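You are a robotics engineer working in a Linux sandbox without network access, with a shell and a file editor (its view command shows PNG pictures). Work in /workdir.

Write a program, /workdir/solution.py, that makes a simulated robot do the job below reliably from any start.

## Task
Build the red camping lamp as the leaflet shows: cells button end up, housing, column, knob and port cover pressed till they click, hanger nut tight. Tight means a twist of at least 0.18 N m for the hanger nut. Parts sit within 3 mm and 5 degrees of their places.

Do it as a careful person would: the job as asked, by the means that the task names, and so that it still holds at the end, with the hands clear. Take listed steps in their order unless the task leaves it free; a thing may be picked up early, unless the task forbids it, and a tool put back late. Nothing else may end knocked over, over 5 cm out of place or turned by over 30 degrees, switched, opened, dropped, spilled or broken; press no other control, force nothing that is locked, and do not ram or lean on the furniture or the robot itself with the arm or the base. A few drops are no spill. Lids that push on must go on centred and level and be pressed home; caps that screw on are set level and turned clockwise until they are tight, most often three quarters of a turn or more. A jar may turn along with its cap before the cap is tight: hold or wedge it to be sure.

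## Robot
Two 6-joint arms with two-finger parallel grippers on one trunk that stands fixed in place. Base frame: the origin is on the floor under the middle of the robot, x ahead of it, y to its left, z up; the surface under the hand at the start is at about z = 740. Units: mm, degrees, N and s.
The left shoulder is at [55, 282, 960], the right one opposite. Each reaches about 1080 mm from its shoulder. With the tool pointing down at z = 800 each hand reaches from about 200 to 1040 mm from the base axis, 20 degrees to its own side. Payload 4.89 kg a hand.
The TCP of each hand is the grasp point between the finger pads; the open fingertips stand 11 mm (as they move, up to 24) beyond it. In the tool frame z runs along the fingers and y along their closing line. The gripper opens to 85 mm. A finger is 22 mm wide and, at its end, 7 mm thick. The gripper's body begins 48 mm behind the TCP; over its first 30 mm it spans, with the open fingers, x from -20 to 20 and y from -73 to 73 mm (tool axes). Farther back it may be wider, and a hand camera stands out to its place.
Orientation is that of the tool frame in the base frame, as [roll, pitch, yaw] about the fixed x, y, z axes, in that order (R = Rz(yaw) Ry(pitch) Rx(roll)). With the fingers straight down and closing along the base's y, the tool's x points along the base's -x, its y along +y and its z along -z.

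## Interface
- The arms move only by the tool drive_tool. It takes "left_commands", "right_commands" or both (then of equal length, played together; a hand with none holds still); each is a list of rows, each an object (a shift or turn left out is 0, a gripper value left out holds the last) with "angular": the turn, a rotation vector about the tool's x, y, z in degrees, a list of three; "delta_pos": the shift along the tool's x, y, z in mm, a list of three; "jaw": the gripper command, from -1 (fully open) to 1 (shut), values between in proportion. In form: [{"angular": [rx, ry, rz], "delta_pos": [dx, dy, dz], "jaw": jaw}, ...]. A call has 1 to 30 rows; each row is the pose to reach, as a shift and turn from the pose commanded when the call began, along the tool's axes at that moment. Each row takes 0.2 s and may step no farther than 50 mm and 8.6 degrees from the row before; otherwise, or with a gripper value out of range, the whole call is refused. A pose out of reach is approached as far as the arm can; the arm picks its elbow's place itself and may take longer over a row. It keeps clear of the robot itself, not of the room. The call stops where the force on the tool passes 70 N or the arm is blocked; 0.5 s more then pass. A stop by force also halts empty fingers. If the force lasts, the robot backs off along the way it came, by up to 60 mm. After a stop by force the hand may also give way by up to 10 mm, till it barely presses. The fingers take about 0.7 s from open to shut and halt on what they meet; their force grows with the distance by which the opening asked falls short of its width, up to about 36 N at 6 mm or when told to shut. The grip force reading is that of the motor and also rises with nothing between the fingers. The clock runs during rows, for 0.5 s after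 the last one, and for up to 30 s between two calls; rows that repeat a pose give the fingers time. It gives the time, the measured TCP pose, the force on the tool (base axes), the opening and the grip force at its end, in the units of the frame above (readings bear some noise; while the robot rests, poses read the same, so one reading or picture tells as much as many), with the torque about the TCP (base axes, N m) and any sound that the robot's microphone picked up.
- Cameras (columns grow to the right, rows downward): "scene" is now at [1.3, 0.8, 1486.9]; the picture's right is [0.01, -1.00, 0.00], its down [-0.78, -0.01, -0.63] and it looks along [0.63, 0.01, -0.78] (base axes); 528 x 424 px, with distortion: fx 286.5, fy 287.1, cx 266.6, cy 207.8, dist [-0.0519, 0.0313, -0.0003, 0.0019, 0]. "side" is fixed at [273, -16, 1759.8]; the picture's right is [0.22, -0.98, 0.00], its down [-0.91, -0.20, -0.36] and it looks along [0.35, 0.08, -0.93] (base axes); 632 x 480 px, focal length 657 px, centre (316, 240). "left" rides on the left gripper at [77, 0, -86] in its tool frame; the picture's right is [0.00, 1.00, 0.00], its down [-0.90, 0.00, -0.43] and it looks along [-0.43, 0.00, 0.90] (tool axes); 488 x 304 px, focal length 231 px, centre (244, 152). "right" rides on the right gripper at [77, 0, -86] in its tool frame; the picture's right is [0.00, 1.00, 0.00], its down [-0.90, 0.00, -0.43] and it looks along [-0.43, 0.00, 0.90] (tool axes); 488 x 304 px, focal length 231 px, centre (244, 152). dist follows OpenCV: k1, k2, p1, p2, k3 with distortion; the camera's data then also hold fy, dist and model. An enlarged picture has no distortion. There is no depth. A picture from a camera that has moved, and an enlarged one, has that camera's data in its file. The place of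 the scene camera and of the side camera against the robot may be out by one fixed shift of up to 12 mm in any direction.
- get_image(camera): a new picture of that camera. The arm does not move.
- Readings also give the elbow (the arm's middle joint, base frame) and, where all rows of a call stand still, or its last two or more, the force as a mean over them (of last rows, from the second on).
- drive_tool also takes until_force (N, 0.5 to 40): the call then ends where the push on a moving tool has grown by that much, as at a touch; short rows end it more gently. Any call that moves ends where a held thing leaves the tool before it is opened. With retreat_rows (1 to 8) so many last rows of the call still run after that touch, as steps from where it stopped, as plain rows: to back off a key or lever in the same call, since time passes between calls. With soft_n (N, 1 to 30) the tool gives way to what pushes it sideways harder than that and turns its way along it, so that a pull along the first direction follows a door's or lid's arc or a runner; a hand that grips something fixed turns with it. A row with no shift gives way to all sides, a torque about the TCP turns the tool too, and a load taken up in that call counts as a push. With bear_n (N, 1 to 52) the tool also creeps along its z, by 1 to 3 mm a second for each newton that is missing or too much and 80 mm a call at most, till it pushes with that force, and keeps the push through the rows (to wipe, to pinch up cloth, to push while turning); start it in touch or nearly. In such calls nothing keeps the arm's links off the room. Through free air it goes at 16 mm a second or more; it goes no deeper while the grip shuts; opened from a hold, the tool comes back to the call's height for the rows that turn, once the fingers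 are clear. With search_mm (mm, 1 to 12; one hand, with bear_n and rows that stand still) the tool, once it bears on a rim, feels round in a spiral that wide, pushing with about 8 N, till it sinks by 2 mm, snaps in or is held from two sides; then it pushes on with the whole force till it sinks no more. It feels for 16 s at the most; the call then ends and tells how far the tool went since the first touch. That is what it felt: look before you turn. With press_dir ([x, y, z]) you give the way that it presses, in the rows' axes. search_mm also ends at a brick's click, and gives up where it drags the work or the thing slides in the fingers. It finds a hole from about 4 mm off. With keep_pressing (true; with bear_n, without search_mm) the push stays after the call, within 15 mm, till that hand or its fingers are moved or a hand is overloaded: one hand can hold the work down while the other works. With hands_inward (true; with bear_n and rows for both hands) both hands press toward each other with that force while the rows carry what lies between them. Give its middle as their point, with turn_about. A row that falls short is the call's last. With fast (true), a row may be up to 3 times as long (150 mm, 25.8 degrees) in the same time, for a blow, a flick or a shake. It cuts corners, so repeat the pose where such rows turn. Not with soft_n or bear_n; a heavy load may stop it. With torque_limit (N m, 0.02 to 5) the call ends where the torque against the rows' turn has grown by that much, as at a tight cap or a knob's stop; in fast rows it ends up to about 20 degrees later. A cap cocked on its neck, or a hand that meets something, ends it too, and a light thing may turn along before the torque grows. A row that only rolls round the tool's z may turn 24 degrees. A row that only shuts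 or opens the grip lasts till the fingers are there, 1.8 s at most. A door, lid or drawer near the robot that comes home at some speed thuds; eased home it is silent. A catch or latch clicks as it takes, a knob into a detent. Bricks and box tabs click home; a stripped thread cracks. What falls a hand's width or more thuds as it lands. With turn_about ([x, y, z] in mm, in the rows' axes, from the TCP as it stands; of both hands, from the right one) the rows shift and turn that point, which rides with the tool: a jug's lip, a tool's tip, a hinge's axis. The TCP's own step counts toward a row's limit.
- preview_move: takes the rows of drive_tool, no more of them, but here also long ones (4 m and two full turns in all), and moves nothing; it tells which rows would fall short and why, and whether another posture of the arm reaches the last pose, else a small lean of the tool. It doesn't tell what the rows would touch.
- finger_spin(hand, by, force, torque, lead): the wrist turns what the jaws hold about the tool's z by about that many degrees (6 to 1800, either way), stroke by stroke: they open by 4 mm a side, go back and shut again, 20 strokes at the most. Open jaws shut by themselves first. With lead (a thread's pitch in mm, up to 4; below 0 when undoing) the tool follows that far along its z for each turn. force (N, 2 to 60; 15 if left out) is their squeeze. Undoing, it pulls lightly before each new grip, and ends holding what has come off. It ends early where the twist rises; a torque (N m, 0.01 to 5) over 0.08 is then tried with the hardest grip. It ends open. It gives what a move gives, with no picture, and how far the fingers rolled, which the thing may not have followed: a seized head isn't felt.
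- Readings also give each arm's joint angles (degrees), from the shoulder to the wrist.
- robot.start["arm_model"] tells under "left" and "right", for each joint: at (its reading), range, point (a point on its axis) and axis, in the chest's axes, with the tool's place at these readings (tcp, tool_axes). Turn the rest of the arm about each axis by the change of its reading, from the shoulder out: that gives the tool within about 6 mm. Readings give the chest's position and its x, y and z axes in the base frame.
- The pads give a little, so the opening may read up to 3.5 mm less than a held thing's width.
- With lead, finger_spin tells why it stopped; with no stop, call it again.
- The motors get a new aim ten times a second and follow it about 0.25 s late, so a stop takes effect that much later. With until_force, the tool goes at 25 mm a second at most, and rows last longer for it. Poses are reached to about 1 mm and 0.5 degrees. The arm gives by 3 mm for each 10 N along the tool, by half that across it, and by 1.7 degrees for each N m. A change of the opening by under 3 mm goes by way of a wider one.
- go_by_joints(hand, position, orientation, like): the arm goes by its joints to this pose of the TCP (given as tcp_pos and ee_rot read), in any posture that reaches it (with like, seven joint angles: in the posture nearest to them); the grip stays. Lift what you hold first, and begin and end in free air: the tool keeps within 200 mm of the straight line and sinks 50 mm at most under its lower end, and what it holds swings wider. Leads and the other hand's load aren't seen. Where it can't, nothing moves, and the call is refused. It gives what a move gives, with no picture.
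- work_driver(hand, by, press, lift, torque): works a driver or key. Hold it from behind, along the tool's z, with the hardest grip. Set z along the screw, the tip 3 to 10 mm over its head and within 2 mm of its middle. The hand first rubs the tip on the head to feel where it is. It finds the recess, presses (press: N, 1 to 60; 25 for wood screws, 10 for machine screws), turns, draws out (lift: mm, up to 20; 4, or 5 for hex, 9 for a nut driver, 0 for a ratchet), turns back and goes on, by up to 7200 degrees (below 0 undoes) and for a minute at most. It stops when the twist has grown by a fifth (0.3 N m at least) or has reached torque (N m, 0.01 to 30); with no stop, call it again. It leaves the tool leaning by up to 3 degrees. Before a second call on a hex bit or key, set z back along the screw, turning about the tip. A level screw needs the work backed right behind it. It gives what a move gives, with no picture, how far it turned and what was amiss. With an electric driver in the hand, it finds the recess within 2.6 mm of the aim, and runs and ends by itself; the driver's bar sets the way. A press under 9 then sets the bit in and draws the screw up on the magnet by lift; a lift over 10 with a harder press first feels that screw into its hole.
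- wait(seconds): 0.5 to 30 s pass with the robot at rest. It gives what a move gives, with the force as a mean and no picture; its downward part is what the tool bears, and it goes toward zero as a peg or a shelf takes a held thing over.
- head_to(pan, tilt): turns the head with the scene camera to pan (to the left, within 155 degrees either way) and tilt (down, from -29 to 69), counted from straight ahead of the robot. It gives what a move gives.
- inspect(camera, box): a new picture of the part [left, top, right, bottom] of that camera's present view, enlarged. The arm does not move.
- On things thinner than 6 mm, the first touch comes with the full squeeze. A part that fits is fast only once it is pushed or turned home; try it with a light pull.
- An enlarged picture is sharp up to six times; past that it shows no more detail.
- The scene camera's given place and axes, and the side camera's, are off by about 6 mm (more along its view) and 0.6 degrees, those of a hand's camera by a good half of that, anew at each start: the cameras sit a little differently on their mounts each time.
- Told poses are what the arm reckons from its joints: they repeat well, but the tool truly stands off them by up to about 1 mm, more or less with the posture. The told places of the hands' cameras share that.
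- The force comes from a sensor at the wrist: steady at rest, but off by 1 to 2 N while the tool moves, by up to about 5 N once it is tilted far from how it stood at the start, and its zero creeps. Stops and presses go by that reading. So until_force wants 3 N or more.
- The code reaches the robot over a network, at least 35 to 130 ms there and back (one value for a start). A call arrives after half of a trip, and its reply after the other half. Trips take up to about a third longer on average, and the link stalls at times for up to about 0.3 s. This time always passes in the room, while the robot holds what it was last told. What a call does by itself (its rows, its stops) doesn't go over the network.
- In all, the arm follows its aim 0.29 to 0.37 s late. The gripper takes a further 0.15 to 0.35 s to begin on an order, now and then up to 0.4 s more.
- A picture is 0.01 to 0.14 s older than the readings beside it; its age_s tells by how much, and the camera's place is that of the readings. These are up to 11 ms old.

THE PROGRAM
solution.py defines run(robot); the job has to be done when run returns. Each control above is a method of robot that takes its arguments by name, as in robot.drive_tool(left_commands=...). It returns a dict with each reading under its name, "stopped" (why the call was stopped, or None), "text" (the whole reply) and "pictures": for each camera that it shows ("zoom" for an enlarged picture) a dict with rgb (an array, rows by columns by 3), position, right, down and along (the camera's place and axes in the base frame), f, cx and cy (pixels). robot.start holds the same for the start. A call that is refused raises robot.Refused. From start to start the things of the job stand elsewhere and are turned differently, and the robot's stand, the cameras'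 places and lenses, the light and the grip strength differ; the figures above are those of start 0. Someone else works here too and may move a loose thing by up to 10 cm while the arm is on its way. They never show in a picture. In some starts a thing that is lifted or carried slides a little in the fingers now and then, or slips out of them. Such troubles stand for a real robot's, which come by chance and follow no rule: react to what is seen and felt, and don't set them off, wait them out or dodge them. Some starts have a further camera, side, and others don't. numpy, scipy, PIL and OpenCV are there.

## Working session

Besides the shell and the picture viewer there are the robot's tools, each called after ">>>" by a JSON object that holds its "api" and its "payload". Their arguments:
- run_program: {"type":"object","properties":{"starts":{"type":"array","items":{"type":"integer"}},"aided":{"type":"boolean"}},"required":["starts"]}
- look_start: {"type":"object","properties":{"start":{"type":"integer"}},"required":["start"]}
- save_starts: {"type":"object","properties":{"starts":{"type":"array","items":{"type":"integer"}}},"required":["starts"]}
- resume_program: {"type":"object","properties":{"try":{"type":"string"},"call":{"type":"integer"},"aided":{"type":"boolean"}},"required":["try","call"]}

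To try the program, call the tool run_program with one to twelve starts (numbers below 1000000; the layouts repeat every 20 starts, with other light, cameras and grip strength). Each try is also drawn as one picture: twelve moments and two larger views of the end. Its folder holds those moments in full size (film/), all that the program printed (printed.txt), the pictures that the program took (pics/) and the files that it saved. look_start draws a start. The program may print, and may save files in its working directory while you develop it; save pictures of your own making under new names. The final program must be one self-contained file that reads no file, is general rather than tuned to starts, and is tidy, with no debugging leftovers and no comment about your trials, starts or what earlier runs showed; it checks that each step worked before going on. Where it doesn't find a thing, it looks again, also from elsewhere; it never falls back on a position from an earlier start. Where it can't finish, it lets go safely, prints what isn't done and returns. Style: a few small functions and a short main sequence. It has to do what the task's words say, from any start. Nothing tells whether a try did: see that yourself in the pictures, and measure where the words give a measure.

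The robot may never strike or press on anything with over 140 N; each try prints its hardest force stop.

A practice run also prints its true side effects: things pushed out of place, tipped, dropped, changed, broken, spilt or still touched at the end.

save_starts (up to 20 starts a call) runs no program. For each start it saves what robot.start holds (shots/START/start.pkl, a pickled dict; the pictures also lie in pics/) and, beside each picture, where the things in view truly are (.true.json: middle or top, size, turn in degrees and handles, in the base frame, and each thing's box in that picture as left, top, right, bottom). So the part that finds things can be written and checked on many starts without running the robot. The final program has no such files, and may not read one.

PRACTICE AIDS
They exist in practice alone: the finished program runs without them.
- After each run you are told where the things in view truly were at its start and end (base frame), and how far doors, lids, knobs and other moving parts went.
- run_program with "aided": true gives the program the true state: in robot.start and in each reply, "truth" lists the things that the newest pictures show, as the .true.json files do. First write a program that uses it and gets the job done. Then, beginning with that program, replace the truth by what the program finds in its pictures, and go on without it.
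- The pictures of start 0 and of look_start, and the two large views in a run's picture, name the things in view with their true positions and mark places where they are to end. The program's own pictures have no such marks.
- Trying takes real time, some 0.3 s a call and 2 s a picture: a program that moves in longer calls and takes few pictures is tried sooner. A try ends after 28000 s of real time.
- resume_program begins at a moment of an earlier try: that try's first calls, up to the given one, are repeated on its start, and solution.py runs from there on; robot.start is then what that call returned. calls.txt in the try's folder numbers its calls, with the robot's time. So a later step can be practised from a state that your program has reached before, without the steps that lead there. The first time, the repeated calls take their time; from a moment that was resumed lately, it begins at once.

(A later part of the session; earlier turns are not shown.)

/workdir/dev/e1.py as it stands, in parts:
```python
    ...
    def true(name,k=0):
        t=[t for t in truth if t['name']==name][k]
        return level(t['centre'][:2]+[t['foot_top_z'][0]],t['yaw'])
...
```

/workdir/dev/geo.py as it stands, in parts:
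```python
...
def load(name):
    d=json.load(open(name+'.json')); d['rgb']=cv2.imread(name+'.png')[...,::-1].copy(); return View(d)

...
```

View /workdir/start0/pics/000_scene.png

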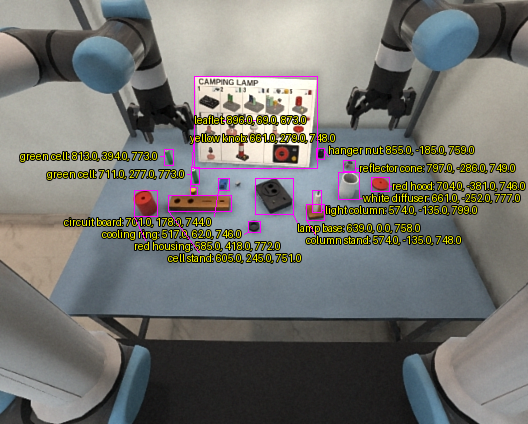

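```bash
cd /workdir && cat show.py mont.py && python3 show.py 2>/dev/null | head -30; python3 - <<'E'
import json,glob
f=glob.glob('shots/0/**/*scene*.true.json',recursive=True)
print(f)
d=json.load(open(f[0]))
for t in (d if isinstance(d,list) else d.get('things',d)): print(t)
E
```

```text
import json,glob,sys
for s in range(20):
    th={}
    for f in sorted(glob.glob(f'shots/{s}/pics/*.true.json')):
        for t in json.load(open(f))['things']:
            th[(t['name'],tuple(t['centre']))]=t
    print('start',s)
    for k in sorted(th):
        t=th[k]; print('   ',t['name'].ljust(16),t['centre'],t['size'],t['yaw'],t['tilt'],t['foot_top_z'],{a:b for a,b in t.items() if a not in('name','centre','size','yaw','tilt','foot_top_z','box')} or '')
import sys
from PIL import Image, ImageDraw
import os
def mont(files,out,cols=3,scale=1.0):
    ims=[Image.open(f).convert('RGB') for f in files]
    w=int(max(i.width for i in ims)*scale); h=int(max(i.height for i in ims)*scale)
    W=Image.new('RGB',(w*cols,h*((len(ims)+cols-1)//cols)))
    for i,(f,im) in enumerate(zip(files,ims)):
        if scale!=1: im=im.resize((int(im.width*scale),int(im.height*scale)),Image.LANCZOS)
        ImageDraw.Draw(im).text((2,2),os.path.basename(f),fill=(255,255,0))
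        W.paste(im,((i%cols)*w,(i//cols)*h))
    W.save(out)
if __name__=='__main__':
    mont(sys.argv[3:],'pics/a.png',int(sys.argv[1]),float(sys.argv[2]))
start 0
    cell stand       [605.0, 245.0, 751.0] [200.0, 50.0, 22.0] -90.0 0 [740.0, 762.0] 
    circuit board    [701.0, 178.0, 744.0] [30.0, 10.0, 56.0] -91.0 84 [736.0, 752.0] 
    column stand     [574.0, -135.0, 748.0] [50.0, 50.0, 16.0] -80.0 0 [740.0, 756.0] 
    cooling ring     [517.0, 62.0, 746.0] [36.0, 36.0, 12.0] 0.0 0 [740.0, 752.0] 
    green cell       [711.0, 277.0, 773.0] [18.0, 18.0, 66.0] 140.0 0 [740.0, 806.0] 
    green cell       [813.0, 394.0, 773.0] [18.0, 18.0, 66.0] -39.0 0 [740.0, 806.0] 
    hanger nut       [855.0, -185.0, 759.0] [28.0, 28.0, 38.0] 112.0 0 [740.0, 777.0] 
    lamp base        [639.0, 0.0, 758.0] [120.0, 86.0, 36.0] -152.0 0 [740.0, 776.0] 
    leaflet          [896.0, 69.0, 873.0] [420.0, 193.0, 265.0] -94.0 0 [740.0, 1005.0] 
    light column     [574.0, -135.0, 799.0] [18.0, 18.0, 105.0] -80.0 0 [747.0, 852.0] 
    port cover       [696.0, 125.0, 748.0] [18.0, 12.0, 17.0] 131.0 0 [740.0, 757.0] 
    red hood         [704.0, -381.0, 746.0] [58.0, 58.0, 12.0] 93.0 0 [740.0, 752.0] 
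    red housing      [585.0, 418.0, 772.0] [58.0, 58.0, 65.0] -70.0 0 [740.0, 805.0] 
    reflector cone   [797.0, -286.0, 749.0] [42.0, 42.0, 19.0] -136.0 0 [740.0, 759.0] 
    white diffuser   [661.0, -252.0, 777.0] [52.0, 52.0, 74.0] -47.0 0 [740.0, 814.0] 
    yellow knob      [661.0, 279.0, 748.0] [21.0, 21.0, 16.0] 146.0 0 [740.0, 756.0] 
start 1
    cell stand       [655.0, 195.0, 751.0] [200.0, 50.0, 22.0] -90.0 0 [740.0, 762.0] 
    circuit board    [802.0, 13.0, 744.0] [30.0, 10.0, 56.0] -145.0 84 [736.0, 752.0] 
    column stand     [552.0, -159.0, 748.0] [50.0, 50.0, 16.0] -87.0 0 [740.0, 756.0] 
    cooling ring     [911.0, -302.0, 746.0] [36.0, 36.0, 12.0] 98.0 0 [740.0, 752.0] 
    green cell       [544.0, 342.0, 773.0] [18.0, 18.0, 66.0] 150.0 0 [740.0, 806.0] 
    green cell       [711.0, 116.0, 773.0] [18.0, 18.0, 66.0] -160.0 0 [740.0, 806.0] 
    hanger nut       [722.0, -194.0, 759.0] [28.0, 28.0, 38.0] 97.0 0 [740.0, 777.0] 
    lamp base        [683.0, -24.0, 758.0] [120.0, 86.0, 36.0] -93.0 0 [740.0, 776.0] 
    light column     [552.0, -159.0, 799.0] [18.0, 18.0, 105.0] -87.0 0 [747.0, 852.0] 
    port cover       [794.0, 180.0, 748.0] [18.0, 12.0, 17.0] 153.0 0 [740.0, 757.0] 
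    red hood         [574.0, -70.0, 746.0] [58.0, 58.0, 12.0] 57.0 0 [740.0, 752.0] 
    red housing      [759.0, 390.0, 772.0] [58.0, 58.0, 65.0] -128.0 0 [740.0, 805.0] 
['shots/0/pics/000_scene.true.json']
{'name': 'lamp base', 'centre': [639.0, 0.0, 758.0], 'size': [120.0, 86.0, 36.0], 'yaw': -152.0, 'tilt': 0, 'foot_top_z': [740.0, 776.0], 'box': [255, 178, 293, 214]}
{'name': 'green cell', 'centre': [813.0, 394.0, 773.0], 'size': [18.0, 18.0, 66.0], 'yaw': -39.0, 'tilt': 0, 'foot_top_z': [740.0, 806.0], 'box': [164, 149, 173, 165]}
{'name': 'green cell', 'centre': [711.0, 277.0, 773.0], 'size': [18.0, 18.0, 66.0], 'yaw': 140.0, 'tilt': 0, 'foot_top_z': [740.0, 806.0], 'box': [191, 167, 199, 184]}
{'name': 'circuit board', 'centre': [701.0, 178.0, 744.0], 'size': [30.0, 10.0, 56.0], 'yaw': -91.0, 'tilt': 84, 'foot_top_z': [736.0, 752.0], 'box': [218, 178, 229, 190]}
{'name': 'cooling ring', 'centre': [517.0, 62.0, 746.0], 'size': [36.0, 36.0, 12.0], 'yaw': 0.0, 'tilt': 0, 'foot_top_z': [740.0, 752.0], 'box': [248, 221, 260, 232]}
{'name': 'reflector cone', 'centre': [797.0, -286.0, 749.0], 'size': [42.0, 42.0, 19.0], 'yaw': -136.0, 'tilt': 0, 'foot_top_z': [740.0, 759.0], 'box': [343, 160, 355, 171]}
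{'name': 'white diffuser', 'centre': [661.0, -252.0, 777.0], 'size': [52.0, 52.0, 74.0], 'yaw': -47.0, 'tilt': 0, 'foot_top_z': [740.0, 814.0], 'box': [338, 172, 359, 199]}
{'name': 'red hood', 'centre': [704.0, -381.0, 746.0], 'size': [58.0, 58.0, 12.0], 'yaw': 93.0, 'tilt': 0, 'foot_top_z': [740.0, 752.0], 'box': [371, 177, 389, 191]}
{'name': 'red housing', 'centre': [585.0, 418.0, 772.0], 'size': [58.0, 58.0, 65.0], 'yaw': -70.0, 'tilt': 0, 'foot_top_z': [740.0, 805.0], 'box': [134, 190, 157, 216]}
{'name': 'yellow knob', 'centre': [661.0, 279.0, 748.0], 'size': [21.0, 21.0, 16.0], 'yaw': 146.0, 'tilt': 0, 'foot_top_z': [740.0, 756.0], 'box': [190, 187, 197, 195]}
{'name': 'port cover', 'centre': [696.0, 125.0, 748.0], 'size': [18.0, 12.0, 17.0], 'yaw': 131.0, 'tilt': 0, 'foot_top_z': [740.0, 757.0]}
{'name': 'light column', 'centre': [574.0, -135.0, 799.0], 'size': [18.0, 18.0, 105.0], 'yaw': -80.0, 'tilt': 0, 'foot_top_z': [747.0, 852.0], 'box': [312, 190, 321, 212]}
{'name': 'hanger nut', 'centre': [855.0, -185.0, 759.0], 'size': [28.0, 28.0, 38.0], 'yaw': 112.0, 'tilt': 0, 'foot_top_z': [740.0, 777.0], 'box': [316, 148, 324, 159]}
{'name': 'cell stand', 'centre': [605.0, 245.0, 751.0], 'size': [200.0, 50.0, 22.0], 'yaw': -90.0, 'tilt': 0, 'foot_top_z': [740.0, 762.0], 'box': [168, 195, 231, 211]}
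{'name': 'column stand', 'centre': [574.0, -135.0, 748.0], 'size': [50.0, 50.0, 16.0], 'yaw': -80.0, 'tilt': 0, 'foot_top_z': [740.0, 756.0], 'box': [306, 204, 324, 220]}
{'name': 'leaflet', 'centre': [896.0, 69.0, 873.0], 'size': [420.0, 193.0, 265.0], 'yaw': -94.0, 'tilt': 0, 'foot_top_z': [740.0, 1005.0], 'box': [194, 76, 317, 168]}
```

```bash
cd /workdir && python3 - <<'E'
import pickle,json
s=pickle.load(open('shots/0/start.pkl','rb'))
print(s.keys())
m=s['arm_model']
for h in ('left','right'):
    print(h)
    for k,v in m[h].items():
        if k=='joints':
            for j in v: print('  ',j)
        else: print(' ',k,v)
E
ls runs/005_start0 | head -100; ls runs/005_start0/film
```

```text
dict_keys(['stopped', 'text', 't', 'left_tcp_pos', 'left_ee_rot', 'left_wrist_force', 'left_moment', 'left_opening', 'left_grasp_force', 'left_joint angles', 'left_elbow', 'right_tcp_pos', 'right_ee_rot', 'right_wrist_force', 'right_moment', 'right_opening', 'right_grasp_force', 'right_joint angles', 'right_elbow', 'chest position', 'chest axes', 'head pan, tilt', 'pictures', 'arm_model'])
left
  at [2.19, 5.36, 0.0, 99.24, 104.62, 89.97, 2.23]
  range [[-170.0, 170.0], [-95.0, 112.0], [0.0, 0.0], [2.0, 164.0], [-66.0, 273.0], [-170.0, 170.0], [-175.0, 175.0]]
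  point [[60.0, 420.0, 0.0], [54.7, 282.1, 0.0], [54.7, 282.1, 0.0], [99.4, 411.5, 423.1], [478.5, 397.0, 324.3], [473.6, 270.1, 324.3], [573.6, 266.2, 224.4]]
  axis [[0.0, 0.0, -1.0], [0.0382, 0.9993, 0.0], [0.0, 0.0, 0.0], [0.0382, 0.9993, 0.0], [-0.0382, -0.9993, 0.0], [0.9993, -0.0382, 0.0004], [-0.0003, 0.0005, 1.0]]
  slides [False, False, False, False, False, False, False]
  tcp [573.6, 266.1, 82.3]
  tool_axes [[-1.0, -0.0007, -0.0003], [-0.0007, 1.0, -0.0005], [0.0003, -0.0005, -1.0]]
right
  at [4.61, 8.75, 0.0, 91.82, 100.57, 90.03, 4.59]
  range [[-170.0, 170.0], [-95.0, 112.0], [0.0, 0.0], [2.0, 164.0], [-66.0, 273.0], [-170.0, 170.0], [-175.0, 175.0]]
  point [[60.0, -420.0, 0.0], [48.9, -282.4, 0.0], [48.9, -282.4, 0.0], [123.9, -407.8, 420.1], [508.0, -376.9, 348.2], [497.8, -250.3, 348.2], [597.5, -242.3, 248.2]]
  axis [[0.0, 0.0, 1.0], [-0.0804, 0.9968, 0.0], [0.0, 0.0, 0.0], [-0.0804, 0.9968, 0.0], [0.0804, -0.9968, 0.0], [-0.9968, -0.0804, 0.0], [0.0001, -0.0006, -1.0]]
  slides [False, False, False, False, False, False, False]
  tcp [597.5, -242.4, 106.1]
  tool_axes [[-1.0, -0.0003, -0.0001], [-0.0003, 1.0, -0.0006], [0.0001, -0.0006, -1.0]]
calls.txt
circuit_board_0.holder.json
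circuit_board_0.json
circuit_board_0.png
circuit_board_0.tool.json
circuit_board_1.holder.json
circuit_board_1.json
circuit_board_1.png
circuit_board_1.tool.json
circuit_board_own.json
circuit_board_own.png
circuit_board_own.tool.json
cooling_ring_0.holder.json
cooling_ring_0.json
cooling_ring_0.png
cooling_ring_0.tool.json
cooling_ring_1.holder.json
cooling_ring_1.json
cooling_ring_1.png
cooling_ring_1.tool.json
cooling_ring_own.json
cooling_ring_own.png
cooling_ring_own.tool.json
film
film.png
fing_left.json
fing_left.png
fing_left.tool.json
fing_right.json
fing_right.png
fing_right.tool.json
green_cell_0.holder.json
green_cell_0.json
green_cell_0.png
green_cell_0.tool.json
green_cell_1.holder.json
green_cell_1.json
green_cell_1.png
green_cell_1.tool.json
green_cell_own.json
green_cell_own.png
green_cell_own.tool.json
hanger_nut_0.holder.json
hanger_nut_0.json
hanger_nut_0.png
hanger_nut_0.tool.json
hanger_nut_1.holder.json
hanger_nut_1.json
hanger_nut_1.png
hanger_nut_1.tool.json
hanger_nut_own.json
hanger_nut_own.png
hanger_nut_own.tool.json
light_column_0.holder.json
light_column_0.json
light_column_0.png
light_column_0.tool.json
light_column_1.holder.json
light_column_1.json
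light_column_1.png
light_column_1.tool.json
light_column_own.json
light_column_own.png
light_column_own.tool.json
pics
port_cover_0.holder.json
port_cover_0.json
port_cover_0.png
port_cover_0.tool.json
port_cover_1.holder.json
port_cover_1.json
port_cover_1.png
port_cover_1.tool.json
port_cover_own.json
port_cover_own.png
port_cover_own.tool.json
printed.txt
red_hood_0.holder.json
red_hood_0.json
red_hood_0.png
red_hood_0.tool.json
red_hood_1.holder.json
red_hood_1.json
red_hood_1.png
red_hood_1.tool.json
red_hood_own.json
red_hood_own.png
red_hood_own.tool.json
red_housing_0.holder.json
red_housing_0.json
red_housing_0.png
red_housing_0.tool.json
red_housing_1.holder.json
red_housing_1.json
red_housing_1.png
red_housing_1.tool.json
red_housing_own.json
red_housing_own.png
red_housing_own.tool.json
reflector_cone_0.holder.json
00_0s.png
01_17s.png
02_43s.png
03_60s.png
04_78s.png
05_95s.png
06_120s.png
07_148s.png
08_175s.png
09_206s.png
10_258s.png
11_297s.png
```

View /workdir/runs/007_start0/film.png

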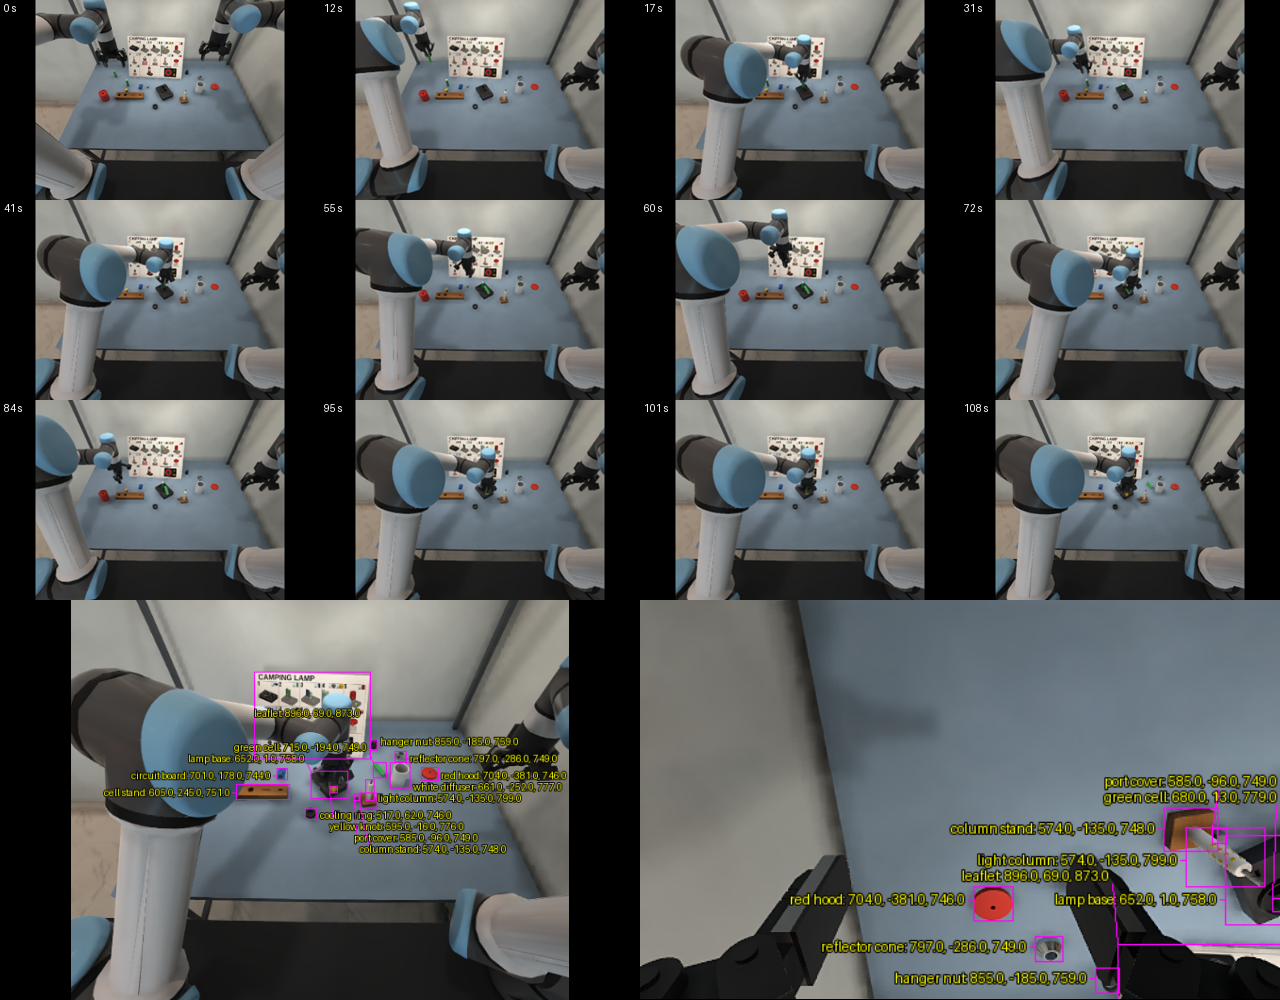

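```bash
cd /workdir && python3 - <<'E'
import pickle
for k in range(20):
    s=pickle.load(open(f'shots/{k}/start.pkl','rb'))
    print(k,s['chest position'],s['chest axes'][0],s['arm_model']['left']['point'][0],s['left_tcp_pos'],s['right_tcp_pos'],list(s['pictures']))
E
python3 show.py | grep -E "start|cover|board" | sed -n 40,45p; python3 mont.py 3 1 runs/005_start0/circuit_board_{0,1,own}.png runs/005_start0/hanger_nut_{0,1,own}.png runs/005_start0/port_cover_{0,1,own}.png
```

```text
0 [0.2, 0.0, 960.0] [1.0, 0.0, 0.0] [60.0, 420.0, 0.0] [573.4, 266.3, 1042.2] [597.6, -242.5, 1066.3] ['scene', 'right', 'left', 'side']
1 [-0.1, -0.0, 960.1] [1.0, 0.0004, 0.0] [60.0, 420.0, 0.0] [534.1, 170.8, 1005.5] [620.8, -318.4, 1042.6] ['scene', 'right', 'left', 'side']
2 [-0.0, 0.1, 959.7] [1.0, 0.0, 0.0] [60.0, 420.0, 0.0] [524.4, 198.8, 1089.1] [573.7, -261.5, 1001.6] ['scene', 'right', 'left', 'side']
3 [-0.0, -0.1, 960.1] [1.0, 0.0, 0.0] [60.0, 420.0, 0.0] [623.8, 180.1, 993.5] [607.0, -420.2, 1026.4] ['scene', 'right', 'left', 'side']
4 [0.1, -0.2, 959.9] [1.0, 0.0004, 0.0] [60.0, 420.0, 0.0] [627.6, 136.1, 1045.2] [557.9, -395.3, 1024.0] ['scene', 'right', 'left', 'side']
5 [0.0, 0.0, 959.9] [1.0, 0.0004, 0.0] [60.0, 420.0, 0.0] [553.7, 87.2, 1081.4] [399.6, -393.3, 1075.2] ['scene', 'right', 'left', 'side']
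6 [0.1, -0.1, 960.0] [1.0, 0.0, 0.0] [60.0, 420.0, 0.0] [574.4, 202.9, 1079.5] [515.2, -221.4, 1083.1] ['scene', 'right', 'left', 'side']
7 [-0.1, 0.2, 960.1] [1.0, 0.0004, 0.0] [60.0, 420.0, 0.0] [560.1, 22.4, 1090.1] [604.8, -502.7, 1012.5] ['scene', 'right', 'left', 'side']
8 [0.0, 0.0, 959.8] [1.0, 0.0004, 0.0] [60.0, 420.0, 0.0] [696.9, 290.4, 1033.3] [697.8, -336.0, 1002.2] ['scene', 'right', 'left', 'side']
9 [-0.1, -0.1, 960.1] [1.0, 0.0, 0.0] [60.0, 420.0, 0.0] [682.2, 256.2, 1040.3] [518.7, -212.8, 1077.8] ['scene', 'right', 'left', 'side']
10 [-0.1, 0.0, 959.8] [1.0, 0.0, 0.0] [60.0, 420.0, 0.0] [627.4, 113.1, 1018.4] [606.8, -316.3, 1021.1] ['scene', 'right', 'left', 'side']
11 [0.1, -0.2, 960.0] [1.0, 0.0, 0.0] [60.0, 420.0, 0.0] [646.6, 241.4, 1017.2] [688.1, -393.2, 1028.1] ['scene', 'right', 'left', 'side']
12 [-0.0, 0.1, 960.0] [1.0, 0.0004, 0.0] [60.0, 420.0, 0.0] [560.2, 12.8, 1071.0] [549.4, -491.1, 1064.6] ['scene', 'right', 'left', 'side']
13 [-0.1, -0.1, 960.2] [1.0, 0.0004, 0.0] [60.0, 420.0, 0.0] [671.7, 242.7, 1062.7] [695.6, -348.2, 1035.1] ['scene', 'right', 'left', 'side']
14 [0.0, -0.1, 960.0] [1.0, 0.0, 0.0] [60.0, 420.0, 0.0] [587.5, 213.5, 1010.7] [663.8, -287.0, 996.8] ['scene', 'right', 'left', 'side']
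15 [0.1, 0.2, 960.2] [1.0, 0.0004, 0.0] [60.0, 420.0, 0.0] [501.5, 250.2, 1067.1] [657.6, -339.7, 1021.4] ['scene', 'right', 'left', 'side']
16 [0.0, 0.2, 960.1] [1.0, 0.0004, 0.0] [60.0, 420.0, 0.0] [595.9, 110.4, 1016.9] [577.6, -354.2, 996.5] ['scene', 'right', 'left', 'side']
17 [0.1, 0.1, 960.0] [1.0, 0.0, 0.0] [60.0, 420.0, 0.0] [542.9, 139.2, 1065.5] [655.0, -387.7, 1019.7] ['scene', 'right', 'left', 'side']
18 [-0.1, -0.1, 960.0] [1.0, 0.0, 0.0] [60.0, 420.0, 0.0] [571.1, 216.8, 992.1] [530.6, -179.4, 999.9] ['scene', 'right', 'left', 'side']
19 [-0.0, -0.1, 960.1] [1.0, 0.0, 0.0] [60.0, 420.0, 0.0] [587.5, 215.2, 1070.6] [528.2, -186.9, 1091.4] ['scene', 'right', 'left', 'side']
start 13
    circuit board    [605.0, 307.0, 744.0] [30.0, 10.0, 56.0] 80.0 84 [736.0, 752.0] 
    port cover       [620.0, 162.0, 746.0] [18.0, 12.0, 17.0] 85.0 90 [740.0, 752.0] 
start 14
    circuit board    [856.0, 137.0, 744.0] [30.0, 10.0, 56.0] 178.0 84 [736.0, 752.0] 
    port cover       [659.0, -118.0, 748.0] [18.0, 12.0, 17.0] 7.0 180 [740.0, 757.0] 
```

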